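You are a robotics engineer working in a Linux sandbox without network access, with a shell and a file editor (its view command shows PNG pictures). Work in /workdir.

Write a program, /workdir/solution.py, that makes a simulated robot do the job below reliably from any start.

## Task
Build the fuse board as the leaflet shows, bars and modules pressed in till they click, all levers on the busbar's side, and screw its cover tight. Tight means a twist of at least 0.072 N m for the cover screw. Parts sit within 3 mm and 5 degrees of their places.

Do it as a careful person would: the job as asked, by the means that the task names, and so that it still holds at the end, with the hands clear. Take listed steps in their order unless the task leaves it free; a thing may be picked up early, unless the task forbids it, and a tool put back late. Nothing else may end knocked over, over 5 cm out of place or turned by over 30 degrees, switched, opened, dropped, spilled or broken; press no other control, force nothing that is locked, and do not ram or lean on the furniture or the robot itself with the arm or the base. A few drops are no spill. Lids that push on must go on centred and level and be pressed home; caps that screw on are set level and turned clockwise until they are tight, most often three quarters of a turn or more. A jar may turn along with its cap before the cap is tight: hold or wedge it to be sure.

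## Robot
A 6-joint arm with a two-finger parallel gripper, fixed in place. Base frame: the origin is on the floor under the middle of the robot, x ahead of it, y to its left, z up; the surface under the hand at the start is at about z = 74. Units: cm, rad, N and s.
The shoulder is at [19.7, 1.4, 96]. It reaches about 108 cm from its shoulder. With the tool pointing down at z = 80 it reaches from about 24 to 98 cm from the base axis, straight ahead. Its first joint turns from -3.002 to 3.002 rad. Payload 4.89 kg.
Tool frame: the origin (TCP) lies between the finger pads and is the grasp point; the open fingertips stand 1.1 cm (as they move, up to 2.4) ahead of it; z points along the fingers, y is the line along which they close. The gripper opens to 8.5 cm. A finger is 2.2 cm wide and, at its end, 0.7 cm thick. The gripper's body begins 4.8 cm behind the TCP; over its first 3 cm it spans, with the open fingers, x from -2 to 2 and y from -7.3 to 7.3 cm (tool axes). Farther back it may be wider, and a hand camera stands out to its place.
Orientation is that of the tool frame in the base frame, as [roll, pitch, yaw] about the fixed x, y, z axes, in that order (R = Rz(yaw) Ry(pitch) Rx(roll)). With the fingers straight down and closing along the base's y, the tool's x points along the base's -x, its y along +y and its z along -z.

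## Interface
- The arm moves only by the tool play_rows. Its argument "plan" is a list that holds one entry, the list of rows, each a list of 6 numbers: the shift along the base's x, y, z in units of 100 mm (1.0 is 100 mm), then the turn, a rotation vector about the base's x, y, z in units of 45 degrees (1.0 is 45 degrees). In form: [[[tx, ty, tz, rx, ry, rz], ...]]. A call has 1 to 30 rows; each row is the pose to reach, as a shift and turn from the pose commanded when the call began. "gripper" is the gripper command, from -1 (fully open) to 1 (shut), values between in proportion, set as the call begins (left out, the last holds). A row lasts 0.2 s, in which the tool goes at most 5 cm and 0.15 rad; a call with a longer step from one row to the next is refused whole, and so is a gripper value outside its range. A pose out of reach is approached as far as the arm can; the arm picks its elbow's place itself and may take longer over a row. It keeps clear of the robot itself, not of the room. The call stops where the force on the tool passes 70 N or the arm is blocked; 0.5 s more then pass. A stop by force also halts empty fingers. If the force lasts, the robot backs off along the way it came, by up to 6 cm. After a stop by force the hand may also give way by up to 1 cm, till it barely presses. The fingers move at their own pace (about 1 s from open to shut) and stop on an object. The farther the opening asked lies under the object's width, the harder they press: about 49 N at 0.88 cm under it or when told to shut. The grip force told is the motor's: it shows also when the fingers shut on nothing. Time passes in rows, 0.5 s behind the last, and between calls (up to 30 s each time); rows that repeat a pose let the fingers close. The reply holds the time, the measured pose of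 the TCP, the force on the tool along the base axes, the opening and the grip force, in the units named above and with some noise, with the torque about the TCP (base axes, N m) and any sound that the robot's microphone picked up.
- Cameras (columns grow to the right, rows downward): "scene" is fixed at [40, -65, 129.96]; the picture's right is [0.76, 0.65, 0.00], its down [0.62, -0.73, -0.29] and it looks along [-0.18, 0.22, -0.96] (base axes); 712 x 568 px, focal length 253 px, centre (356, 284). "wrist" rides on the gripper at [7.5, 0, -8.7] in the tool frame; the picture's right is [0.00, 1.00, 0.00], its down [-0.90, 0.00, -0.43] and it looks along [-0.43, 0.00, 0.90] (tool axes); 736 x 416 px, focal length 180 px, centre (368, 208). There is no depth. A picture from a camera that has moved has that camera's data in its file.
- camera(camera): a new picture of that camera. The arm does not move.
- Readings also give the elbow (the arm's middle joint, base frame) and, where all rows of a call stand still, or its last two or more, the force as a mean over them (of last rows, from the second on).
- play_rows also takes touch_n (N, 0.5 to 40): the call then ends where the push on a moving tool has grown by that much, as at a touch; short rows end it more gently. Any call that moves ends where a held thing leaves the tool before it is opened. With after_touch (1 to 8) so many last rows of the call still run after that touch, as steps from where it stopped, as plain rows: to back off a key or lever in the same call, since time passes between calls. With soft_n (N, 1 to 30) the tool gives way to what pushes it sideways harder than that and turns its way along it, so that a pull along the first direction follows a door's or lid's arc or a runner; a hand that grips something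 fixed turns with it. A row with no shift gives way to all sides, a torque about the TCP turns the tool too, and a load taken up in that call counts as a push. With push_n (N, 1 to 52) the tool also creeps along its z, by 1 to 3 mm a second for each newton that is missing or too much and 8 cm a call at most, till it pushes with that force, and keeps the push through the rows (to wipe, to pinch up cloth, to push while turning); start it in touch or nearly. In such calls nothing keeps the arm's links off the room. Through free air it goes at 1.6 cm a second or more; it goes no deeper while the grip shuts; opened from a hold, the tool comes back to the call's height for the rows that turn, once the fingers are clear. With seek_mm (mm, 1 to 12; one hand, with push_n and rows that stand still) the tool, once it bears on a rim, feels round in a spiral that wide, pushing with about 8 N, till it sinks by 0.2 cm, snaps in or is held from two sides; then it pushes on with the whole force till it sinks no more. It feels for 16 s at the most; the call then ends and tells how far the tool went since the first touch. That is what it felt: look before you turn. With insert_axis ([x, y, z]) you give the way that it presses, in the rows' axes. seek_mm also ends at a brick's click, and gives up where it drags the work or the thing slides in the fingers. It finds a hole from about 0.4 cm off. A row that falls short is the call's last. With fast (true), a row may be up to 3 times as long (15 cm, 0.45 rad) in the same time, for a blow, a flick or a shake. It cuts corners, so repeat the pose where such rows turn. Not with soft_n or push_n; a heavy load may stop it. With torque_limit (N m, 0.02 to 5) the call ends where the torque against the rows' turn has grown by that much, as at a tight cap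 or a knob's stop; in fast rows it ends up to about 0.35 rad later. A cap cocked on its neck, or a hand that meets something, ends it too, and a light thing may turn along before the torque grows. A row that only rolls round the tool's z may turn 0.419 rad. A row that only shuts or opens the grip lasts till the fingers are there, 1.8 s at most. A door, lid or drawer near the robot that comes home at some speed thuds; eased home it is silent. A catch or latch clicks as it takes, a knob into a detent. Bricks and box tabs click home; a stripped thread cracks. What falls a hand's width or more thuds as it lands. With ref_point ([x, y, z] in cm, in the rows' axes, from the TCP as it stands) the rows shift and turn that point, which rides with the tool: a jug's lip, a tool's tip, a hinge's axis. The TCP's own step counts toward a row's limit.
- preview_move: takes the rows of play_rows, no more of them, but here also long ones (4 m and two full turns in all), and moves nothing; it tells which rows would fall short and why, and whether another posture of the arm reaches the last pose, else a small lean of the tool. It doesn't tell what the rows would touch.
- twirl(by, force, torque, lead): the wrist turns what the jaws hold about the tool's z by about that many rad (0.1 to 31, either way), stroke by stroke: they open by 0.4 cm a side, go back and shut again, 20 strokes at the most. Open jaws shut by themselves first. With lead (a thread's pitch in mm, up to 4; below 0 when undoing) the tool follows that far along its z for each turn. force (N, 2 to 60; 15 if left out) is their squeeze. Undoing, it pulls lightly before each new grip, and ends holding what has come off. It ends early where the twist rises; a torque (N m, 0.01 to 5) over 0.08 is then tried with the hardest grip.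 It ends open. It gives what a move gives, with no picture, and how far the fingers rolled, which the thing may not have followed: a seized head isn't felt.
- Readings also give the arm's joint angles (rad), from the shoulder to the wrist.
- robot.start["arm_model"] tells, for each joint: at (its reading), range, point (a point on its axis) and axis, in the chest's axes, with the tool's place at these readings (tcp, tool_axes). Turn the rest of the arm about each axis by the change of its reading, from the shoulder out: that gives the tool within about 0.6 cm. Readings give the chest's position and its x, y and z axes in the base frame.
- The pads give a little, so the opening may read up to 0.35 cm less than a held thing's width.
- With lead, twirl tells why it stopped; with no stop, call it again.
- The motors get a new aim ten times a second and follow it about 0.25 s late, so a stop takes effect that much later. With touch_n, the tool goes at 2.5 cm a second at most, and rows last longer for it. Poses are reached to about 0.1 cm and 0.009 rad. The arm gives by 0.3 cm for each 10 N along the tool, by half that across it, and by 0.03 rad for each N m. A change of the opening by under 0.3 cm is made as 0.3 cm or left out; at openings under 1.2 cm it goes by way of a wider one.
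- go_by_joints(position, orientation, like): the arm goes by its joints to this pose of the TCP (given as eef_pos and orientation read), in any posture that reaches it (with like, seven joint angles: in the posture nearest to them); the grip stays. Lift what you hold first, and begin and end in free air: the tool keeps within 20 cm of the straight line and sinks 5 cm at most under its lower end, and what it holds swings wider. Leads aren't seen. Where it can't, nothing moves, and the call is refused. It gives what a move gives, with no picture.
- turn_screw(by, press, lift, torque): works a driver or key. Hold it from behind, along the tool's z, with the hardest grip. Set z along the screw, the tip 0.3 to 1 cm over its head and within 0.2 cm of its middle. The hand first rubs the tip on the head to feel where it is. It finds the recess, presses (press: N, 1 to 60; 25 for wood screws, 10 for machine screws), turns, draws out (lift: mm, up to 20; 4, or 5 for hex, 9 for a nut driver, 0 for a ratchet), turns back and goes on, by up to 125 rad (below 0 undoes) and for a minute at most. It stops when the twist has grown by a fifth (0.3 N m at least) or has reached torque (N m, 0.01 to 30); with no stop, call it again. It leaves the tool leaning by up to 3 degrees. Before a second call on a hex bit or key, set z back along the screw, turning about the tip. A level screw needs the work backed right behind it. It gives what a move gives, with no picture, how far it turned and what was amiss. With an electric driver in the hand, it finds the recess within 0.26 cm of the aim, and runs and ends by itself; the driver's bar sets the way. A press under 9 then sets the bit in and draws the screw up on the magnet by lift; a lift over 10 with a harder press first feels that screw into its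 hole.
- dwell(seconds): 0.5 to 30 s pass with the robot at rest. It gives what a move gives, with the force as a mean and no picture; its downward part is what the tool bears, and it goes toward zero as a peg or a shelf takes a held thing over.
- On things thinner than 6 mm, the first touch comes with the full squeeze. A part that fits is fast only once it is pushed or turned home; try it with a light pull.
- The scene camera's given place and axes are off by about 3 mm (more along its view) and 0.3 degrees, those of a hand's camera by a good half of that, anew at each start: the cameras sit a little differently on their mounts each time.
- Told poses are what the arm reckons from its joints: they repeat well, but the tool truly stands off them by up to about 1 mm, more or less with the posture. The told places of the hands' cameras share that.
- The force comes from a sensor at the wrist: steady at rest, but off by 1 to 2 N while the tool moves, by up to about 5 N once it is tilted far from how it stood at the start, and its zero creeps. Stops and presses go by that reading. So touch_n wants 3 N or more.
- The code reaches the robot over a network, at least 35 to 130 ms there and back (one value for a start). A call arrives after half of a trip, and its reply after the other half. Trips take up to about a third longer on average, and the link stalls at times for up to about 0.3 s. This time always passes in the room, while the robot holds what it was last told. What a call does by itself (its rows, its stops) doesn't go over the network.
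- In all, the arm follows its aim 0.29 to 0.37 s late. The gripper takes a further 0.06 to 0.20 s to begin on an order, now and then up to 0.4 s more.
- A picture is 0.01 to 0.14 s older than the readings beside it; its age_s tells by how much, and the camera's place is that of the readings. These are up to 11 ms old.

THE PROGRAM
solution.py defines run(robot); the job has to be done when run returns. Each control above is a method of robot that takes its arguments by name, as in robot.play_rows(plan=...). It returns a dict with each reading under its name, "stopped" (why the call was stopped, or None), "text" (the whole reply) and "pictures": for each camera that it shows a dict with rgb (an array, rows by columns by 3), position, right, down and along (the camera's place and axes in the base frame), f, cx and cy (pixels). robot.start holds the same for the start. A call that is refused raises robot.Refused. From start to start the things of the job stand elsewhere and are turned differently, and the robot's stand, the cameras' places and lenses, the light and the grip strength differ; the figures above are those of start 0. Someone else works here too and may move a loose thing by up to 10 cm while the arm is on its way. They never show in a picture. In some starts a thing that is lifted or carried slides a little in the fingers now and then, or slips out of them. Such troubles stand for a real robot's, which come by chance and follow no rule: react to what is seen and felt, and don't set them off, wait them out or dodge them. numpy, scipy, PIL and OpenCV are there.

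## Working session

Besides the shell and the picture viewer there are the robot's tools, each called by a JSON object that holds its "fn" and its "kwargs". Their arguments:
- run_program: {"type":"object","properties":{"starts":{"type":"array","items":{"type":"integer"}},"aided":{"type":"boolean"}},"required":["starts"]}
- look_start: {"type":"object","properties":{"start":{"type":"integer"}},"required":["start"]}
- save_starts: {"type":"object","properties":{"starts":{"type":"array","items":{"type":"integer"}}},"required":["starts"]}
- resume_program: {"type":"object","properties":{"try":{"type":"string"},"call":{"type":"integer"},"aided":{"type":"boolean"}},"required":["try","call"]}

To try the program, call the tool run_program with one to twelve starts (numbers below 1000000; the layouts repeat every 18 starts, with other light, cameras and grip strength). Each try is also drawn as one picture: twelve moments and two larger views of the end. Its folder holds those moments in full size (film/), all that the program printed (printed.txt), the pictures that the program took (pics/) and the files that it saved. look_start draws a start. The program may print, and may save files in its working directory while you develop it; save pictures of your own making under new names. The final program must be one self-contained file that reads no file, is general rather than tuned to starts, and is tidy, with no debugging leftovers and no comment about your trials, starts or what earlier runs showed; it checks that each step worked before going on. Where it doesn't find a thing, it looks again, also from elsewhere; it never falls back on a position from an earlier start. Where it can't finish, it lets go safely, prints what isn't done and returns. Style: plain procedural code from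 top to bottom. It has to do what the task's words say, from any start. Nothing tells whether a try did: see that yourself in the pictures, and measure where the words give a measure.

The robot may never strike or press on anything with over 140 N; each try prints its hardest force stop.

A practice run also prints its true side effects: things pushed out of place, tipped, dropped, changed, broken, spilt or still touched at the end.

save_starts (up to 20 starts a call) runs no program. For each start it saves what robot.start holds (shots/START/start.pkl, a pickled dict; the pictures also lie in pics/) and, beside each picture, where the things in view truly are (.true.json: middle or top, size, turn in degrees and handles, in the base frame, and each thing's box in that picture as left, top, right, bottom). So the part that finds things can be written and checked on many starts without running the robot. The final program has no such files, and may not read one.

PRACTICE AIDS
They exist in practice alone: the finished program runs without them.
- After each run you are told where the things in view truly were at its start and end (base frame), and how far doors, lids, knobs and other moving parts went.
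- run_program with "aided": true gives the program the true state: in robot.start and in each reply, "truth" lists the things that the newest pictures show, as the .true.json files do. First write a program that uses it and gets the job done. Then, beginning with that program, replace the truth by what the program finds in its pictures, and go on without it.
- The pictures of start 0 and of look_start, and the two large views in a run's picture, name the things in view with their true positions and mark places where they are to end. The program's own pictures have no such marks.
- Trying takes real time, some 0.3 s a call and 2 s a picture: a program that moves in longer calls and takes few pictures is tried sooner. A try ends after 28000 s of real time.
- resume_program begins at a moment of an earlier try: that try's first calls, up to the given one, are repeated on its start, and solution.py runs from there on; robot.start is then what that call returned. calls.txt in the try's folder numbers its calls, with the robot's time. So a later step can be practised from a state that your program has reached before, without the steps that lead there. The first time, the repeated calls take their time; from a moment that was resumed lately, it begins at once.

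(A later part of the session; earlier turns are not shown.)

```bash
cd /workdir && cat src/d_vision.py src/e_world.py
```

```text
# ---------------------------------------------------------------- seeing

HUES = [(24, 28, 39, 43), (8, 13, 25, 29), (-30, -15, 8, 13), (39, 44, 75, 90), (75, 95, 150, 170), (190, 205, 240, 260)]
WOOD_TINT = np.float32([1.21, 1.0, 0.74])
ON_BENCH = np.eye(6)[[0, 1, 5]]


def ramp(values, zero, one):
    return np.clip((values - zero) / (one - zero), 0, 1)


def rays(view, u, v):
    """The directions in which a view's pixels look."""
    ahead = np.stack(np.broadcast_arrays((u - view.centre[0]) / view.f, (v - view.centre[1]) / view.f, 1.0), -1)
    return ahead @ eye_of(view)[:3, :3].T


def eye_of(view):
    return view.told @ world.mount[view.camera]


def project(view, points):
    seen = apply(inverse(eye_of(view)), points)
    return view.f * seen[..., :2] / np.maximum(seen[..., 2:], 0.01) + view.centre


def sample(image, pixels, how=cv2.INTER_LINEAR):
    pixels = np.float32(pixels).reshape(len(pixels), -1, 2)
    return cv2.remap(image, pixels, None, how)


def balance(view):
    """Gains that take the camera's colour cast out, judged by the wood of the bench."""
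    hue, strength, light = cv2.split(cv2.cvtColor(view.rgb, cv2.COLOR_RGB2HSV))
    wood = (abs(hue - 32) < 14) & (abs(strength - 0.46) < 0.14) & (light > 50) & (light < 245) & (view.weight > 0.2 * view.weight.max())
    tints = world.tints[view.camera]
    if wood.mean() > 0.02 and len(tints) < 12:
        tints.append(np.median(view.rgb[wood] / view.rgb[wood][:, 1:2], 0))
    return WOOD_TINT / np.median(tints, 0) if tints else np.ones(3, np.float32)


def shades_of(view):
    """How much each pixel looks like each of the colours."""
    rgb = view.rgb * (1 + (balance(view) - 1) * ramp(view.rgb[..., 1:2], 255, 235))
    hue, strength, _ = cv2.split(cv2.cvtColor(rgb, cv2.COLOR_RGB2HSV))
    hue[hue > 300] -= 360
    coloured = ramp(strength + 0.07 * (abs(hue - 30) > 20), 0.2, 0.33)
    shades = [coloured * ramp(hue, a, b) * ramp(hue, d, c) for a, b, c, d in HUES]
    wood, warmth = shades[WOOD] * ramp(strength, 0.56, 0.48), rgb[..., 0] - rgb[..., 2]

    def against_wood(image, width):
        usual = (image * wood * view.weight).sum() / ((wood * view.weight).sum() + 1e-6) + 0.01
        return image * (cv2.blur(wood, (width, width)) + 0.01) / (cv2.blur(image * wood, (width, width)) + 0.01 * usual)

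    light = against_wood(rgb.mean(2), 61)
    pale = (1 - coloured) * ramp(light, 0.55, 0.9)
    dark = np.maximum((1 - coloured) * ramp(light, 1.05, 0.75), ramp(light, 0.55, 0.35) * ramp(strength, 0.55, 0.38))
    steel = ramp(against_wood(warmth, 21), 0.85, 0.5) * ramp(against_wood(strength, 21), 0.97, 0.8)
    brass = ramp(hue, 28, 34) * ramp(hue, 65, 55) * ramp(strength, 0.4, 0.52)
    hole = ramp(light / (cv2.erode(light, cv2.circle(np.zeros((9, 9), np.uint8), (4, 4), 4, 1)) + 0.01), 0.95, 0.7)
    not_wood = 1 - ramp(strength, 0.17, 0.27) * ramp(abs(hue - 32), 14, 9) * ramp(np.maximum(light, strength), 0.28, 0.38)
    shades += [pale, dark, steel, brass, hole, np.maximum(1 - coloured, dark), not_wood, shades[WOOD] * ramp(warmth, 0, 150)]
    return [np.uint8(255 * shade) for shade in shades]


def view_of(camera, picture):
    """A picture with its camera's pose, its colours, and a weight for each pixel by how sharply it sees from above."""
    told = pose(np.column_stack([picture["right"], picture["down"], picture["along"]]), picture["position"])
    robot = np.vstack([moved(arm.at, hand(arm.opening)), arm_outline(arm.at) if camera == "scene" else NO_BOXES])
    view = SimpleNamespace(camera=camera, told=told, f=picture["f"], centre=np.array([picture["cx"], picture["cy"]]) - 0.5,
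                           rgb=cv2.GaussianBlur(np.float32(picture["rgb"]), (0, 0), 0.6),
                           robot=robot[np.linalg.norm(robot[:, :3] - told[:3, 3], axis=1) > 2.5])
    rows, columns = view.rgb.shape[:2]
    ways = rays(view, np.arange(1.5, columns, 4), np.arange(1.5, rows, 4)[:, None])
    free = np.isinf(first_hit(told[:3, 3], ways.reshape(-1, 3), np.vstack([view.robot, moved(arm.at, arm.load)]))[0]).reshape(ways.shape[:2])
    steep = np.maximum(-ways[..., 2], 0) / np.linalg.norm(ways, axis=2)
    weight = free * steep ** 6 * (view.f / max(told[2, 3] - world.bench, 20)) ** 2 / 30
    view.weight = cv2.resize(np.float32(weight), (columns, rows))
    view.shades = shades_of(view)
    return view


def plan_view(views, colour, corner, size, grain):
    """A map of one colour in the level plane through the corner, blended from the views."""
    total, weights = np.zeros(size[::-1], np.float32), 1e-4
    for view in views:
        lens = np.array([[view.f, 0, view.centre[0]], [0, view.f, view.centre[1]], [0, 0, 1]])
        warp = lens @ (inverse(eye_of(view)) @ pose(grain * AXES, corner))[:3, [0, 1, 3]]
        shade, weight = (cv2.warpPerspective(image, warp, size, flags=cv2.WARP_INVERSE_MAP | cv2.INTER_LINEAR)
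                         for image in (view.shades[colour], view.weight))
        total += shade * weight
        weights += weight
    return total / weights / 255


def footprints(shapes, low, size, grain):
    """A map from the corner low on, with 1 under each set of points."""
    marks = np.zeros(size[::-1], np.uint8)
    for points in shapes:
        cv2.fillConvexPoly(marks, cv2.convexHull(np.int32(np.round((points[:, :2] - low) / grain))), 1)
    return marks


def pattern(kind, rest):
    """The thing seen from above: points with their colours, in groups; the last group rings it and should differ."""
    boxes, step = moved(rest, kind.boxes), kind.grain / 2
    ring = max(3, round(0.42 / step) * (kind is SCREW))
    line_up = np.arange(-kind.radius - (ring + 3) * step, kind.radius + (ring + 3) * step, step)
    starts = np.stack(np.broadcast_arrays(line_up, line_up[:, None], 50.0), -1)
    drop, index = first_hit(starts.reshape(-1, 3), np.tile(-UP, (starts.size // 3, 1)), boxes)
    empty = (np.isinf(drop) | (kind.colours[index] == WOOD)).reshape(starts.shape[:2])
    away, nearest = distance_transform_edt(empty, return_indices=True)
    colours = kind.colours[index].reshape(empty.shape)[tuple(nearest)]
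    starts[..., 2] -= drop.reshape(empty.shape)[tuple(nearest)]
    groups = []
    for colour in np.unique(kind.colours):
        depth = distance_transform_edt(~empty & (colours == colour))
        if depth.max() > 1:
            groups.append(depth >= min(depth.max(), 2))
    colours[empty & np.isin(colours, (BRASS, STEEL, DARK))] = NOT_WOOD if kind is SCREW else PLAIN
    groups = [np.c_[starts[group], colours[group]] for group in groups + [(away >= ring) & (away <= ring + 1)]]
    return [group[np.unique(np.int32(np.arange(40) * 0.618 % 1 * len(group)))] for group in groups]


def agreement(kind, means):
    """One score from the mean shade of each group of a pattern. A screw is told from an edge by the bare wood all round it."""
    return np.prod([mean + 0.03 for mean in means[:-1]], 0) ** (1 / (len(means) - 1)) * (1 - means[-1]) ** (4 if kind is SCREW else 1)


def search(kind, rest, views, low, high, count, others):
    """The poses between two corners of the bench where the thing's pattern suits the views best."""
    grain, groups, maps = kind.grain, pattern(kind, rest), {}
    edge = int(kind.radius / grain) + 6
    columns, rows = np.int32((high - low) / grain)
    for group in groups:
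        group[:, 2] = np.round(group[:, 2] / grain) * grain
        for height, colour in set(map(tuple, group[:, 2:])) - set(maps):
            maps[height, colour] = plan_view(views, int(colour), np.r_[low - edge * grain, world.bench + height],
                                             (columns + 2 * edge, rows + 2 * edge), grain)
    free = cv2.dilate(footprints([world.outline], low, (columns, rows), grain), np.ones((3, 3)), iterations=int(1 / grain))
    free &= ~footprints(corners_of(others[others[:, 2] < world.bench + 8]), low, (columns, rows), grain)
    found = []
    for half_turn in (0, 180):
        best, best_yaw = np.zeros((2, rows, columns), np.float32)
        for yaw in range(half_turn, half_turn + 180, 5):
            means = []
            for group in groups:
                cells = np.int32(np.round(apply(spin(2, yaw), group[:, :3]) / grain)) + edge
                total = np.zeros_like(best)
                for (i, j, _), key in zip(cells, group[:, 2:]):
                    total += maps[tuple(key)][j:j + rows, i:i + columns]
                means.append(total / len(group))
            score = agreement(kind, means) * free
            best_yaw[score > best] = yaw
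            best = np.maximum(best, score)
        for j, i in np.argwhere((best >= cv2.dilate(best, np.ones((9, 9)))) & (best > 0.15)):
            found.append((best[j, i], shift(*(low + grain * np.array([i, j])), world.bench) @ spin(2, best_yaw[j, i]) @ rest))
    return [T for _, T in sorted(found, key=lambda f: -f[0])[:count]]


def in_sight(view, points, boxes):
    """Which points lie in the picture, hidden neither by the robot nor by the boxes."""
    eye, pixels = eye_of(view)[:3, 3], project(view, points)
    seen = ((pixels > 6) & (pixels < 2 * view.centre - 6)).all(1)
    if seen.any():
        ways, middle = eye - points[seen], points[seen].mean(0)
        share = np.clip((boxes[:, :3] - middle) @ (eye - middle) / np.sum((eye - middle) ** 2), 0, 1)
        aside = np.linalg.norm(boxes[:, :3] - middle - share[:, None] * (eye - middle), axis=1)
        near = aside < np.linalg.norm(boxes[:, 3:6], axis=1) + np.linalg.norm(points[seen] - middle, axis=1).max()
        seen[seen] = first_hit(points[seen], ways, np.vstack([view.robot, boxes[near]]), -0.025)[0] > 1
    return seen


def edge_profiles(kind, T, views, others, reach):
    """For each edge point in sight, the contrast across the edge in quarter pixels,
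    and how fast the point moves that way with a twist of the thing and with one of the camera."""
    points, ways, middle = apply(T, kind.points), kind.ways @ T[:3, :3].T, apply(T, kind.middle)
    steps, boxes = np.arange(-reach - 0.5, reach + 0.6, 0.25), np.vstack([moved(T, kind.boxes), others])
    contrasts, rates = [np.zeros((0, len(steps) - 4))], [np.zeros((0, 12))]
    for view in views:
        along, eye = project(view, points + 0.01 * ways) - project(view, points), eye_of(view)
        seen = in_sight(view, points, boxes) & (np.linalg.norm(along, axis=1) > 0.016)
        if not seen.any():
            continue
        at, along = points[seen], along[seen] / np.linalg.norm(along[seen], axis=1)[:, None]
        pixels, across = project(view, at), along[:, ::-1] * (-1, 1)
        strip = sum(sample(view.rgb, (pixels + k * along)[:, None] + across[:, None] * steps[:, None], cv2.INTER_CUBIC) for k in (-1, 0, 1))
        contrasts.append(np.linalg.norm(strip[:, 4:] - strip[:, :-4], axis=2) / (strip.mean((1, 2)) + 60)[:, None])
        rate = np.stack([((project(view, at + 0.001 * way) - pixels) * across).sum(1) / 0.001 for way in AXES], 1)
        rates.append(np.c_[rate, np.cross(at - middle, rate), -rate @ eye[:3, :3], np.cross(rate, at - eye[:3, 3]) @ eye[:3, :3]])
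    return np.vstack(contrasts), np.vstack(rates)


def nearest_edges(contrast, reach):
    """How many pixels off the likeliest edge lies in each profile, and how clear it is."""
    steps = np.linspace(-reach, reach, contrast.shape[1])[1:-1]
    peaks = (contrast[:, 1:-1] >= contrast[:, :-2]) & (contrast[:, 1:-1] > contrast[:, 2:])
    peak = (peaks * np.sqrt(contrast[:, 1:-1]) * np.exp(-0.5 * (steps / (0.6 * reach)) ** 2)).argmax(1)
    before, top, after = (contrast[np.arange(len(peak)), peak + k] for k in range(3))
    return steps[peak] + 0.125 * (before - after) / np.minimum(before - 2 * top + after, -1e-4), peaks.any(1) * ramp(top, 0.03, 0.2)


def robust_solution(A, miss, weight, scale, doubt):
    """Least squares that gives way to outliers; doubt is how far each unknown may be expected to be off."""
    x = np.zeros(A.shape[1])
    for width in (3, 2, 1, 1, 1):
        trust = weight ** 2 / (1 + ((miss - A @ x) / (width * scale)) ** 2) / (4 * scale) ** 2
        x = np.linalg.solve(A.T @ (A * trust[:, None]) + np.diag(1 / doubt ** 2), A.T @ (trust * miss))
    return x


def twisted(T, twist, about=np.zeros(3)):
    return pose(rotation_matrix(twist[3:]), about + twist[:3]) @ pose(place=-about) @ T


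def align(kind, T, views, others, slack, freedom=ON_BENCH):
    """Tries all small moves of a pose, up to slack in each of three ways, and takes the one that meets the most edges."""
    sizes = np.where(freedom[:, 3:].any(1), slack / kind.radius * 1.5, slack)
    twists = (np.indices((11, 11, 11)).reshape(3, -1).T / 5 - 1) * sizes @ freedom
    contrast, rates = edge_profiles(kind, T, views, others, 20)
    if not len(contrast):
        return T
    keep = slice(None, None, 1 + len(contrast) // 1000)
    blur = 4 * np.clip(0.12 * slack * np.median(np.linalg.norm(rates[:, :3], axis=1)), 0.3, 2)
    ridges = gaussian_filter1d(np.sqrt(np.minimum(contrast[keep], 0.5)), blur, axis=1)
    cells = np.clip(np.int32(4 * (rates[keep, :6] @ twists.T + 20) + 0.5), 0, ridges.shape[1] - 1)
    return twisted(T, twists[np.take_along_axis(ridges, cells, 1).sum(0).argmax()], apply(T, kind.middle))


def fit(kind, T, views, others=NO_BOXES, freedom=ON_BENCH, reaches=(2.5, 1.5, 1.5), mount=False):
    """Moves a pose, by the twists allowed, till the thing's edges lie on those in the views. Also gives the share that do."""
    doubt = np.r_[np.where(freedom[:, 3:].any(1), 0.1, 0.5), [0.2] * 3, [0.004] * 3]
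    for reach in reaches:
        contrast, rates = edge_profiles(kind, T, views, others, reach)
        miss, weight = nearest_edges(contrast, reach)
        A = np.c_[rates[:, :6] @ freedom.T, rates[:, 6:] * mount]
        x = robust_solution(A, miss, weight, 0.15 * reach, doubt)
        T = twisted(T, x[:-6] @ freedom, apply(T, kind.middle))
        world.mount["wrist"] = world.mount["wrist"] @ twisted(np.eye(4), x[-6:])
    return T, (np.sqrt(weight) * (abs(miss - A @ x) < 0.6)).sum() / (len(miss) + 5)


def likeness(kind, T, views, others=NO_BOXES):
    """How well the colours in the views bear out that the thing is at T."""
    groups = pattern(kind, pose(T[:3, :3]))
    members = np.concatenate([[k] * len(group) for k, group in enumerate(groups)]).astype(int)
    points, colours = np.vstack(groups)[:, :3] + T[:3, 3], np.int32(np.vstack(groups)[:, 3])
    shade, weights = np.zeros((2, len(points)))
    for view in views:
        pixels = project(view, points)
        weight = sample(view.weight, pixels)[:, 0] * in_sight(view, points + 0.05 * UP, np.vstack([moved(T, kind.boxes), others]))
        for colour in set(colours):
            shade += (colours == colour) * weight * sample(view.shades[colour], pixels)[:, 0] / 255
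        weights += weight
    shade, weights = (np.bincount(members, values, len(groups)) for values in (shade, weights))
    return agreement(kind, shade / (weights + 1e-6))


# ---------------------------------------------------------------- finding things

STOCK = [(CASE, 1), (LEAFLET, 1), (COVER, 1), (DRIVER, 1), (MAIN_SWITCH, 1), (LEAKAGE_SWITCH, 1), (EARTH_BAR, 1), (NEUTRAL_BAR, 1),
         (GREEN_BREAKER, 2), (BLUE_BREAKER, 2), (ORANGE_BREAKER, 2), (BUSBAR, 1), (BLANK, 1), (ENTRY, 2), (SCREW_STAND, 1), (SCREW, 2)]


def obstacles(*but):
    """The room that the things on the bench take, but for those named."""
    return np.vstack([NO_BOXES] + [moved(t.pose, t.kind.bulk) for t in world.things if not any(t is b for b in (arm.held, *but))])


def free_level():
    """The height over which there is nothing but the leaflet."""
    boxes = obstacles(*[t for t in world.things if t.kind is LEAFLET])
    return max([world.bench + world.headroom, *(boxes[:, 2] + extent(boxes)[:, 2] + 1.5)])


def middle_of(thing):
    return apply(thing.pose, thing.kind.middle)


def look(camera="wrist"):
    world.view = view_of(camera, arm.robot.camera(camera=camera)["pictures"][camera])
    return world.view


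def vantage(place, away, lean, side, roll):
    """The tool pose whose camera is so far from the place, leaning from over it to a side counted from the robot's."""
    return (pose(place=place) @ spin(2, heading(arm.base - place) + side) @ spin(1, lean) @ spin(2, roll - side)
            @ tool_down((0, 0, 0), 0) @ shift(*(-CAMERA - (0, 0, away))))


def look_from(choices):
    """A view from the first of these tool poses that is free; None if there is none."""
    boxes, outline = obstacles(), grasping_outline()
    for T in choices:
        high = hover(T)
        if reachable(T) and reachable(high) and gap(np.vstack([moved(T, outline), moved(high, outline), arm_outline(T)]), boxes) > 1.5:
            travel(T)
            return look()
    return None


def look_at(place, away, rolls=(0, 60, -60, 120, -120)):
    return look_from(vantage(place, away + more, lean, 0, roll) for lean in (0, 12, 24, 36) for more in (0, 5) for roll in rolls)


def bench_outline(views):
    """An outline round the stretches of bright wood within reach."""
    low, cells = arm.base[:2] - (25, 115), (140, 230)
    x, y = np.meshgrid(np.arange(cells[0]) + low[0], np.arange(cells[1]) + low[1])
    warmth = plan_view(views, WARMTH, np.r_[low, world.bench], cells, 1.0) * (np.hypot(x - arm.base[0], y - arm.base[1]) < 112)
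    wood = cv2.morphologyEx(np.uint8(warmth > 0.62 * np.percentile(warmth, 96)), cv2.MORPH_OPEN, np.ones((3, 3)))
    labels = cv2.connectedComponents(wood, connectivity=4)[1]
    sizes = np.bincount(labels.ravel(), wood.ravel())
    bench = sizes[labels] >= 0.15 * sizes.max()
    return cv2.convexHull(np.float32(np.c_[x[bench], y[bench]]))[:, 0]


def sweep(radius, away=34, outline=None):
    """Looks down on the bench from places along an arc about the robot. Without an outline, finds the bench's as it goes."""
    places = [np.r_[arm.base[:2] + radius * spin(2, a)[:2, 0], world.bench] for a in np.arange(-90, 90, np.degrees(away * 0.62 / radius))]
    while True:
        world.outline = bench_outline(world.views) if outline is None else outline
        open_places = [p for p in places if cv2.pointPolygonTest(world.outline, tuple(p[:2]), True) > -6]
        if not open_places:
            return
        place = min(open_places, key=lambda p: np.linalg.norm(p - arm.at[:3, 3]))
        places = [p for p in places if p is not place]
        world.views += filter(None, [look_at(place, away)])


def find(kind, views, low, high, others, count=1):
    """Up to so many poses at which the views show a thing of this kind, each with its score, the best first."""
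    rated, found = [], []
    for rest in kind.rests:
        for T in search(kind, rest, views, low, high, 4 + 3 * count, others):
            sharpest = sorted(views, key=lambda v: -sample(v.weight, project(v, apply(T, [kind.middle])))[0, 0])[:4]
            T, share = fit(kind, align(kind, T, sharpest, others, 2.5 * kind.grain), sharpest, others)
            rated.append((share * likeness(kind, T, views, others), T))
    for score, T in sorted(rated, key=lambda r: -r[0]):
        if len(found) < count and score > 0.05 and gap(moved(T, kind.bulk), others) > -0.3:
            found.append((score, T))
            others = np.vstack([others, moved(T, kind.bulk)])
    return found


def take_stock(stock):
    """Adds the things of these kinds that the survey's views show."""
    for kind, count in stock:
        for score, T in find(kind, world.views, world.outline.min(0) - 3, world.outline.max(0) + 3, obstacles(), count):
            world.things.append(SimpleNamespace(kind=kind, pose=T, score=score))


def calibrate(case):
    """Finds how the hand's camera sits on its mount, and the bench's height, from views of the case all round."""
    place = middle_of(case)
    views = [look_from(vantage(place, 24 + more, lean, side, roll + turn) for more in (0, 6) for turn in (0, 25, -25))
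             for lean, side, roll in ((0, 0, 0), (30, 0, 80), (28, -90, 140), (28, 90, -80), (15, 0, -140))]
    views = [view for view in views if view]
    found = find(CASE, views, place[:2] - 14, place[:2] + 14, NO_BOXES) if len(views) > 1 else []
    if not found:
        raise Trouble("the case was not seen well enough")
    T, reaches = align(CASE, found[0][1], views, NO_BOXES, 0.5), (4, 3, 2, 1.5, 1.5, 1.5)
    T, _ = fit(CASE, T, views, freedom=np.eye(6)[[0, 1, 2, 5]], reaches=reaches, mount=True)
    if abs(T[2, 3] - world.bench) > 0.3:
        world.bench = T[2, 3]
    T[2, 3] = world.bench
    case.pose, _ = fit(CASE, T, views, reaches=reaches[2:], mount=True)


def survey():
    """Looks the bench over, and lists what is on it."""
    for radius in (56, 42, 68):
        sweep(radius)
        world.things = []
        take_stock(STOCK[:2])
        if len(world.things) == 2:
            break
    else:
        raise Trouble("the case and the leaflet were not found")
    world.case = world.things[0]
    calibrate(world.case)
    sweep(82)
    world.things = [world.case]
    take_stock(STOCK[1:])
    world.headroom = 12.0
    for thing in world.things:
        doubtful = thing.kind is SCREW or thing.kind.grasps and thing.score < 0.25
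        if doubtful and not confirm(thing, thing.pose) and not seek(thing, world.views):
            forget(thing)


def refit(thing, view, slack=0.5):
    """Corrects a thing's pose from one view. Returns whether the view bore it out."""
    others = np.vstack([obstacles(thing), moved(arm.at, arm.load)])
    T, share = fit(thing.kind, align(thing.kind, thing.pose, [view], others, slack), [view], others)
    if share > 0.36:
        thing.pose = T
    return share > 0.36


def confirm(thing, T):
    """Looks closely at where a thing is thought to be. Returns whether it is there."""
    kind, place = thing.kind, apply(T, thing.kind.middle)
    view = look_at(place, 15 + kind.radius)
    found = find(kind, [view], place[:2] - 3, place[:2] + 3, obstacles(thing)) if view else []
    there = bool(found) and found[0][0] > (0.33 if kind is SCREW else 0.2)
    if there:
        thing.pose = found[0][1]
    return there


def seek(thing, views, place=np.zeros(3), around_it=300):
    """Looks closely at the likeliest spots that the views show for a thing, till it is found."""
    low, high = np.maximum(place[:2] - around_it, world.outline.min(0) - 3), np.minimum(place[:2] + around_it, world.outline.max(0) + 3)
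    return (low < high - 2).all() and any(confirm(thing, T) for _, T in find(thing.kind, views, low, high, obstacles(thing), 4))


def seek_nearby(thing):
    place = np.r_[middle_of(thing)[:2], world.bench]
    views = [look_at(place, 32, rolls) for rolls in ((-70, -30, 0), (70, 30, 0))]
    return seek(thing, [view for view in views if view], place, 16)


def seek_everywhere(thing):
    for away, radii in ((34, (56, 82)), (24, (48, 62, 76, 90))):
        world.views = [look("scene")]
        for radius in radii:
            sweep(radius, away, world.outline)
        if seek(thing, world.views):
            return True
    return False


def locate(thing):
    """Makes sure of a thing's pose by a close look. If it isn't there, looks around it, then all over the bench."""
    if not (confirm(thing, thing.pose) or seek_nearby(thing) or seek_everywhere(thing)):
        raise Trouble(f"the {thing.kind.name} was not found")


def forget(thing):
    world.things = [t for t in world.things if t is not thing]


def check_around(place):
    """Finds anew each thing near a place that the last view shows to have left its spot. Returns whether all were in their spots."""
    gone = []
    for thing in world.things:
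        kind, others = thing.kind, obstacles(thing)
        if kind.grasps and kind is not SCREW and thing is not arm.held and np.linalg.norm(middle_of(thing) - place) < 18 + kind.radius:
            if in_sight(world.view, apply(thing.pose, kind.points), others).mean() > 0.75:
                gone += [thing] * bool(fit(kind, thing.pose, [world.view], others)[1] < 0.22)
    for thing in gone:
        if not (seek_nearby(thing) or seek_everywhere(thing)):
            forget(thing)
    return not gone


def thing_of(kind):
    """The nearest loose thing of a kind. If none is known, looks for one all over the bench."""
    known = [thing for thing in world.things if thing.kind is kind]
    if known:
        return min(known, key=lambda thing: np.linalg.norm(middle_of(thing) - arm.base))
    thing = SimpleNamespace(kind=kind, pose=world.case.pose)
    if not seek_everywhere(thing):
        raise Trouble(f"the {kind.name} was not found")
    world.things.append(thing)
    return thing
```

```bash
cd /workdir && cat src/f_plan.py src/g_moves.py src/h_fit.py
```

```text
# ---------------------------------------------------------------- choosing grasps and places

TRANSFER_COST = 3.0


def add_grasp(kind, T, width, cost, final, lean, grope=False):
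    """Lists a tool pose in the thing's frame as a grasp, with the rests in which it keeps the hand off the bench."""
    opening = min(width + 1.6, FULL_OPENING)
    if gap(moved(T, hand(opening)), kind.bulk) < 0.05:
        return
    rests = [-(rest @ T)[2, 2] > np.cos(np.radians(lean + 0.5))
             and all(lowest(moved(rest @ T, hand(w)[:2])) > 0 and lowest(moved(rest @ T, hand(w)[2:])) > 0.25 for w in (width, opening))
             and lowest(moved(rest @ T, hand(width)[2:7])) > 0.8 for rest in kind.rests]
    if any(rests):
        kind.grasps.append(SimpleNamespace(pose=T, width=width, cost=cost, final=final, rests=rests, grope=grope))


def add_grasps(kind, axis, width, centre, angles=range(0, 360, 15), floor=None, cost=0.0, final=False, lean=66):
    """Grasps that close along one of the thing's axes on the centre, coming from the angles given about that axis.
    The fingertips stop short of the bench in each rest, and of the floor, a height on the thing."""
    for angle in angles:
        back = spin(axis, angle)[:3, 1 if axis == 2 else 2]
        limits = [(rest[2, :3], 0.15 - rest[2, 3]) for rest in kind.rests if rest[2, :3] @ back > 0.3] + [(UP, floor)] * bool(floor)
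        for y in (AXES[axis], -AXES[axis]):
            x, tip = np.cross(back, y), centre - 0.9 * back
            for up, level in limits:
                tip = tip + up * max(0, level + PAD * abs(x @ up) - tip @ up)
            T = pose(np.column_stack([x, y, -back]), tip + back * fingertip(width))
            add_grasp(kind, T, width, cost + final * abs(angle) / 15, final, lean)


def list_grasps():
    """All the ways in which each kind of thing may be held. The final ones are those that can fit it."""
    for kind in (MAIN_SWITCH, LEAKAGE_SWITCH, ORANGE_BREAKER, BLUE_BREAKER, GREEN_BREAKER, BLANK):
        width = 2 * kind.bulk[0, 3]
        for aside in (0,) if width > 2 else (-0.5, 0.5) if kind is BLANK else (-0.5,):
            add_grasps(kind, 1, 4.44, (aside, 0, 5.9), [0], 5.0, final=True)
        add_grasps(kind, 1, 4.44, (0, 0, 4.0 if kind is BLANK else 5.6), floor=None if kind is BLANK else 4.85)
        add_grasps(kind, 0, width, (0, 0, 4.5))
        for end in (-3.5, 3.5) * (kind is not BLANK):
            add_grasps(kind, 2, 4.68, (0, end + np.sign(end) * 0.3, 2.34), cost=1.0)
    add_grasps(BLANK, 2, 6.47, (0, 0, 3.715), cost=1.0)
    for kind in (EARTH_BAR, NEUTRAL_BAR):
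        add_grasps(kind, 1, 0.9, (0, 0, 2.45), [0], 1.55, final=True)
        add_grasps(kind, 0, 8.0, (0, 0, 0.9), cost=0.5)
        add_grasps(kind, 1, 1.2, (0, 0, 0.9))
        for along in (-2.5, 0, 2.5):
            add_grasps(kind, 2, 2.4, (along, 0, 1.2), cost=0.2 * abs(along))
    add_grasps(BUSBAR, 1, 1.2, (0, 0, 1.6), [0], 0.75, final=True, lean=90)
    for along in (-5.4, 0, 5.4):
        add_grasps(BUSBAR, 1, 1.2, (along, 0, 0.9), cost=0.2 * abs(along))
        add_grasps(BUSBAR, 2, 2.6, (along, 0, 1.3), cost=0.2 * abs(along))
    add_grasps(ENTRY, 1, 1.38, (0, 0, 2.5), [0], 1.6, final=True)
    add_grasps(ENTRY, 1, 1.38, (0, 0, 1.9))
    add_grasps(ENTRY, 0, 4.6, (0, 0, 1.7))
    add_grasps(COVER, 1, 6.62, (0, 0, 2.0), range(-45, 46, 15), 1.3, final=True)
    add_grasps(DRIVER, 1, 3.26, (0, 0, 15.0), range(-135, -44, 15))
    add_grasps(DRIVER, 1, 3.26, (0, 0, 16.7), [-31], final=True)
    lying = SCREW.rests[0]
    for lean, turn in [(58, 180), (52, 180), (64, 180)] + [(lean, turn) for lean in (0, 30, -30, 45) for turn in (0, 180)]:
        corner = shift(lying[0, 3] + 0.05 * (lean > 50), 0, 0.04) @ spin(2, turn) @ spin(1, -lean) @ spin(0, 180)
        T = inverse(lying) @ corner @ shift(PAD * np.sign(lean), 0, -fingertip(0.8))
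        add_grasp(SCREW, T, 0.8, abs(lean - 58) / 12 * (lean > 50), lean > 50, 66, grope=True)


def spots_for(thing, shun):
    """The roomiest free places on the bench, away from a point to shun if there is one, and a cost for each."""
    low, size = arm.base[:2] - (20, 100), (120, 200)
    x, y = np.meshgrid(np.arange(size[0]) + low[0], np.arange(size[1]) + low[1])
    room = distance_transform_edt(footprints(corners_of(obstacles(thing)), low, size, 1.0) == 0)
    inside, radius = distance_transform_edt(footprints([world.outline], low, size, 1.0)), np.hypot(x - arm.base[0], y - arm.base[1])
    cost = 0.15 * np.maximum(12 - room, 0) + 0.15 * np.maximum(12 - inside, 0) + 0.03 * abs(radius - 66)
    cost[(room < 2.5) | (inside < 5) | (radius > 90)] = np.inf
    if shun is not None:
        cost[np.hypot(x - shun[0], y - shun[1]) < 18] = np.inf
    spots = []
    while len(spots) < 24 and np.isfinite(cost.min()):
        best = np.unravel_index(cost.argmin(), cost.shape)
        spots.append((shift(x[best], y[best], world.bench), cost[best]))
        cost[np.hypot(x - x[best], y - y[best]) < 5.5] = np.inf
    return spots


def rest_of(thing):
    return int(np.argmax([rest[2, :3] @ thing.pose[2, :3] for rest in thing.kind.rests]))


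def room_for_hand(T, width, others):
    """The clearance of the hand and arm at T, and the opening that the fingers have room for."""
    links = np.vstack([arm_outline(T), arm_outline(above(T, hand(width), world.bench + world.headroom))])
    room = min(gap(moved(T, hand(width)), others), gap(links, others) - 1, lowest(links) - world.bench - 1)
    for opening in np.minimum([width + 1.6, width + 0.9], FULL_OPENING):
        opened = gap(moved(T, hand(opening)), others)
        if opened > 0.5:
            break
    return min(room, opened), opening


def room_for_thing(kind, T, others):
    boxes = moved(T, kind.bulk)
    return min(gap(boxes, others), *[cv2.pointPolygonTest(world.outline, tuple(p), True) - 1 for p in boxes[:, :2]])


def plan(thing, goals=(), fitting=False, shun=None, without=None):
    """The first transfer of the cheapest way to bring a thing to one of the goals, setting it down and taking it anew as needed.
    Without goals, any free place away from the point to shun will do. Gives None if there is no way."""
    kind, others = thing.kind, obstacles(thing, without)
    usable, final = np.array([g.rests for g in kind.grasps]).T, np.array([g.final for g in kind.grasps])
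    rows = [(thing.pose, usable[rest_of(thing)], 0.0)] + [(T, final if fitting else usable[0], 0.0) for T in goals]
    rows += [(spot @ spin(2, yaw) @ rest, usable[k], price) for spot, price in spots_for(thing, shun)
             for k, rest in enumerate(kind.rests) for yaw in range(0, 360, 15) if goals or k == rest_of(thing)]
    places, allowed, prices = map(np.array, zip(*rows))
    tools = places[:, None] @ np.array([g.pose for g in kind.grasps])
    lifted = tools.copy()
    lifted[..., 2, 3] += np.maximum(world.bench + world.headroom + 1 - places[:, 2:3, 3], 4)
    cost = strain(tools) + prices[:, None] / 2 + [g.cost for g in kind.grasps] + world.whim * world.dice.random(allowed.shape)
    cost[~(allowed & reachable(tools) & reachable(lifted))] = np.inf
    ends, openings = np.arange(1, 1 + len(goals) if goals else len(places)), {}
    while True:
        to_go = np.full(len(places), np.inf)
        to_go[ends] = 0
        for _ in range(4):
            holding = (cost + to_go[:, None]).min(0)
            to_go = np.minimum(to_go, (cost + holding).min(1) + TRANSFER_COST)
        if np.isinf(to_go[0]):
            return None
        path, place = [], 0
        while to_go[place] > 0:
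            grasp = (cost[place] + holding).argmin()
            path += [(place, grasp), (place := (cost[:, grasp] + to_go).argmin(), grasp)]
        unchecked = [pair for pair in path if pair not in openings]
        if not unchecked:
            return SimpleNamespace(grasp=kind.grasps[path[0][1]], opening=openings[path[0]], place=places[path[1][0]],
                                   release=openings[path[1]], last=len(path) == 2)
        for place, grasp in unchecked:
            room, openings[place, grasp] = room_for_hand(tools[place, grasp], kind.grasps[grasp].width, others)
            if fitting and place in ends:
                cost[place, grasp] += np.inf if room < 0.1 else 0
            else:
                cost[place, grasp] += np.inf if room < 0.3 else 1.2 * max(0, 1.5 - room)
            if place > len(goals) and room_for_thing(kind, places[place], others) < 1.5:
                cost[place] = np.inf


# ---------------------------------------------------------------- picking up and setting down

def hold(thing, grip):
    """Notes what the hand holds, if anything, and its pose in the tool frame."""
    arm.held, arm.grip, arm.load = thing, grip, moved(grip, thing.kind.bulk) if thing else NO_BOXES


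def height_over(T):
    return arm.at[2, 3] - T[2, 3]


def pick(thing, grasp, opening):
    """Takes a thing off the bench, after a last look at it."""
    set_opening(FULL_OPENING)
    travel(hover(thing.pose @ grasp.pose))
    expected = thing.pose
    if not refit(thing, look()) or distance(expected, thing.pose) > 0.6:
        raise Trouble(f"the {thing.kind.name} is no longer where it was seen")
    T = thing.pose @ grasp.pose
    set_opening(opening)
    settle(raised(T, height_over(T)))
    if not feel(raised(T, 1.8)):
        settle(raised(T, 1.8))
        if not feel(raised(T, 0.4 * grasp.grope), 4, 0.2) and grasp.grope and feel(raised(T, -0.4), 3, 0.05):
            glide(raised(arm.aim, 0.06))
    if abs(height_over(T)) > 0.35:
        raise Trouble(f"the fingers did not get down beside the {thing.kind.name}")
    x, _, z = np.zeros(3) if grasp.grope else apply(inverse(arm.at), T[:3, 3])
    set_opening(0, 3)
    if not -0.45 < arm.opening - grasp.width < 0.2:
        set_opening(opening, 2)
        raise Trouble(f"the fingers missed the {thing.kind.name}")
    hold(thing, shift(x, 0, z) @ inverse(grasp.pose))
    arm.width, arm.back = arm.opening, SimpleNamespace(place=thing.pose, release=opening)
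    glide(raised(arm.aim, 2), 0.5)
    check_hold()


def still_held():
    return arm.held is not None and arm.opening > 0.5 * arm.width


def check_hold():
    if not still_held():
        raise Trouble(f"the {arm.held.kind.name} slipped out of the fingers")


def check_grip(view):
    """Corrects the pose of the held thing in the fingers. A slide is taken for true only if it suits the view much better."""
    check_hold()
    kind, twists = arm.held.kind, np.kron(np.eye(2), arm.at[:3, :3].T)
    T, share = fit(kind, arm.at @ arm.grip, [view], freedom=twists[:2])
    slid, better = fit(kind, align(kind, T, [view], NO_BOXES, 1.0, twists[::2]), [view], freedom=twists[[0, 1, 2, 4]])
    if max(share, better - 0.1) > 0.4:
        hold(arm.held, inverse(arm.at) @ (slid if better > share + 0.2 else T))


def let_go(opening):
    """Takes the load off the fingers, opens them and lifts the hand clear."""
    play([arm.aim] * 2)
    set_opening(opening, 3)
    arm.held.pose = arm.at @ arm.grip
    hold(None, None)
    glide(raised(arm.aim, 2), 0.5)
    glide(hover(arm.aim))


def put(place, opening, anyway=False):
    """Sets the held thing down on the bench."""
    thing = arm.held
    travel(hover(place @ inverse(arm.grip)))
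    check_grip(look())
    T = place @ inverse(arm.grip)
    settle(raised(T, height_over(T)))
    touched = feel(raised(T, 0.8)) or feel(raised(T, -0.6), 3, 0.08)
    check_hold()
    if not anyway and not (touched and height_over(T) < 0.8):
        raise Trouble(f"the {thing.kind.name} did not come down on the bench")
    glide(raised(arm.aim, 0.05))
    let_go(opening)
    thing.pose = shift(*(thing.pose - place)[:2, 3]) @ place


def recover():
    """Gets the hand empty and clear after a trouble."""
    if still_held():
        try:
            glide(hover(arm.aim), 1.0)
            put(arm.back.place, arm.back.release, anyway=True)
        except Trouble as trouble:
            print(trouble)
    if still_held():
        feel(raised(arm.at, -30))
        let_go(arm.opening + 1.6)
    if arm.held:
        arm.held.pose = shift(*(apply(arm.at @ arm.grip, arm.held.kind.middle) - middle_of(arm.held))[:2]) @ arm.held.pose
        hold(None, None)
    glide(hover(arm.aim), 1.0)


def make_room(thing, goals, fitting):
    """Moves a loose part out of a thing's way: one that alone blocks it, else the nearest."""
    place = middle_of(thing)
    parts = [t for t in world.things if t is not thing and t.kind.grasps and t.kind is not DRIVER]
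    parts = sorted(parts, key=lambda t: np.linalg.norm(middle_of(t) - place))[:6]
    for part in sorted(parts, key=lambda t: not plan(thing, goals, fitting, without=t)):
        locate(part)
        transfer = plan(part, shun=place)
        if transfer:
            pick(part, transfer.grasp, transfer.opening)
            put(transfer.place, transfer.release)
            locate(part)
            return
    raise Trouble(f"there is no way to take the {thing.kind.name}")


def fetch(thing, goals, fitting):
    """Takes a thing up with a grasp that brings it to one of the goals, turning it over on the way as needed."""
    for _ in range(7):
        locate(thing)
        check_around(middle_of(thing))
        transfer = plan(thing, goals, fitting)
        if not transfer:
            make_room(thing, goals, fitting)
            continue
        pick(thing, transfer.grasp, transfer.opening)
        if transfer.last:
            return transfer
        put(transfer.place, transfer.release)
    raise Trouble(f"the {thing.kind.name} could not be turned the right way")


# ---------------------------------------------------------------- fitting the parts

def step_of(kind, place, turns, rim, clicks=True, beside=0.0):
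    """A part's place in the case, the turns about it that are as good, and how much higher the part rests when it misses its seat.
    Down to the height beside, it keeps a little off its neighbour."""
    return SimpleNamespace(kind=kind, site=shift(*place), turns=turns, rim=rim, clicks=clicks, beside=beside)


EITHER_WAY = (0, 180)
COVER_TOP, SCREW_X = 7.7, 11.7
STEPS = [step_of(BUSBAR, (-1.8, -6.6, 3.25), EITHER_WAY, 0.45),
         step_of(NEUTRAL_BAR, (5.6, 6.6, 3.25), EITHER_WAY, 0.45),
         step_of(EARTH_BAR, (-5.6, 6.6, 3.25), EITHER_WAY, 0.45),
         *[step_of(ENTRY, (x, 9.865, 4.0), EITHER_WAY, 2.8, clicks=False) for x in (6, -6)],
         *[step_of(kind, (x, 0, 2.5), [0], 0.54, beside=1.2) for kind, x in (
             (MAIN_SWITCH, 8.12), (LEAKAGE_SWITCH, 4.53), (ORANGE_BREAKER, 1.85), (ORANGE_BREAKER, 0.05), (BLUE_BREAKER, -1.75),
             (BLUE_BREAKER, -3.55), (GREEN_BREAKER, -5.35), (GREEN_BREAKER, -7.15))],
         step_of(BLANK, (-9.0, 0, 2.5), EITHER_WAY, 0.54, beside=2.6),
         step_of(COVER, (0, 0, 6.6), [0], 0.6, clicks=False),
         *[step_of(SCREW, (x, 0, COVER_TOP + 0.85), range(0, 360, 15), 0.8, clicks=False) for x in (SCREW_X, -SCREW_X)]]
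TAPS = sorted(((0.13 * (i + j % 2 / 2), 0.11 * j) for i in range(-4, 4) for j in range(-3, 4)), key=lambda o: np.hypot(*o))[:31]


def along_case(T, x, y=0.0):
    return shift(*world.case.pose[:3, :2] @ (x, y)) @ T


def tap(T, depth):
    """Takes the held thing over the tool pose T and lowers it till it touches. Gives the height reached."""
    settle(raised(T, arm.aim[2, 3] - T[2, 3]))
    feel(raised(T, -depth), 4, 0.1)
    check_hold()
    return height_over(T)


def is_fast(lift):
    """Lifts the held thing. Returns whether something holds it back."""
    fast = feel(raised(arm.aim, lift), 5, 0.1)
    if fast:
        glide(raised(arm.aim, -0.1))
    return fast


def press(most):
    """Pushes down step by step, till it clicks or the force is reached, then eases off. Returns whether it clicked."""
    play([arm.aim] * 3)
    arm.heard, start, force = "", arm.at, arm.force[2]
    while arm.force[2] - force < most and height_over(start) > -0.8 and "snap" not in arm.heard:
        if not play([raised(arm.aim, -0.2)] * 3):
            break
    glide(raised(arm.aim, max(0, height_over(arm.aim) - 0.05)), 0.3)
    return "snap" in arm.heard


def click_in(step, T):
    """Feels for the rim beside the seat, then for a spot where the part sinks under the rim, and presses it there."""
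    for x in (0, 0.1, 0.2, -0.1, -0.2):
        rim = tap(along_case(T, x, 0.45), 0.6)
        glide(raised(arm.aim, 0.3))
        if rim < step.rim + 0.7:
            break
    else:
        return False
    for dx, y in dict.fromkeys((dx * (not step.beside), y) for dx, y in TAPS):
        if tap(along_case(T, x + dx, y), 0.6) < rim - 0.2 and (press(52) or is_fast(0.4)):
            return True
        glide(raised(arm.aim, rim + 0.3 - height_over(T)), 0.5)
    return False


def slide_in(step, T):
    """Feels for a spot where the part sinks into its place, and makes sure that it is all the way down."""
    for x, y in TAPS:
        height = tap(along_case(T, x, y), 0.6 * (step.kind is not SCREW))
        if height < step.rim and step.kind is not SCREW:
            press(15)
        if height_over(T) < 0.15 + 0.2 * (step.kind is not SCREW):
            return True
        glide(raised(arm.aim, max(0.3, step.rim - height_over(T))), 0.5)
    return False


def seat(step, T):
    """Lowers the held part towards the tool pose T and brings it home."""
    start = along_case(T, -0.25 * bool(step.beside))
    settle(raised(start, height_over(T)))
    if feel(raised(start, max(step.beside, step.rim + 1.0))):
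        glide(raised(arm.aim, 0.4))
    if not (click_in if step.clicks else slide_in)(step, T):
        raise Trouble(f"the {step.kind.name} did not go into its place")


def install(step):
    """Brings a part to its place in the case and presses it home."""
    case, thing = world.case, thing_of(step.kind)
    if world.whim:
        locate(case)
    transfer = fetch(thing, [case.pose @ step.site @ spin(2, turn) for turn in step.turns], True)
    site = inverse(case.pose) @ transfer.place
    travel(hover(transfer.place @ inverse(arm.grip)))
    view = look()
    check_grip(view)
    if not refit(case, view):
        raise Trouble("the case is no longer where it was seen")
    seat(step, case.pose @ site @ inverse(arm.grip))
    let_go(transfer.release)
    forget(thing)
    blocks = [(colour, bounds + step.site[:3, 3]) for colour, bounds in step.kind.blocks if step.kind is not SCREW]
    case.kind = kind_of("case", case.kind.blocks + blocks, [UPRIGHT], CASE.grain)
```

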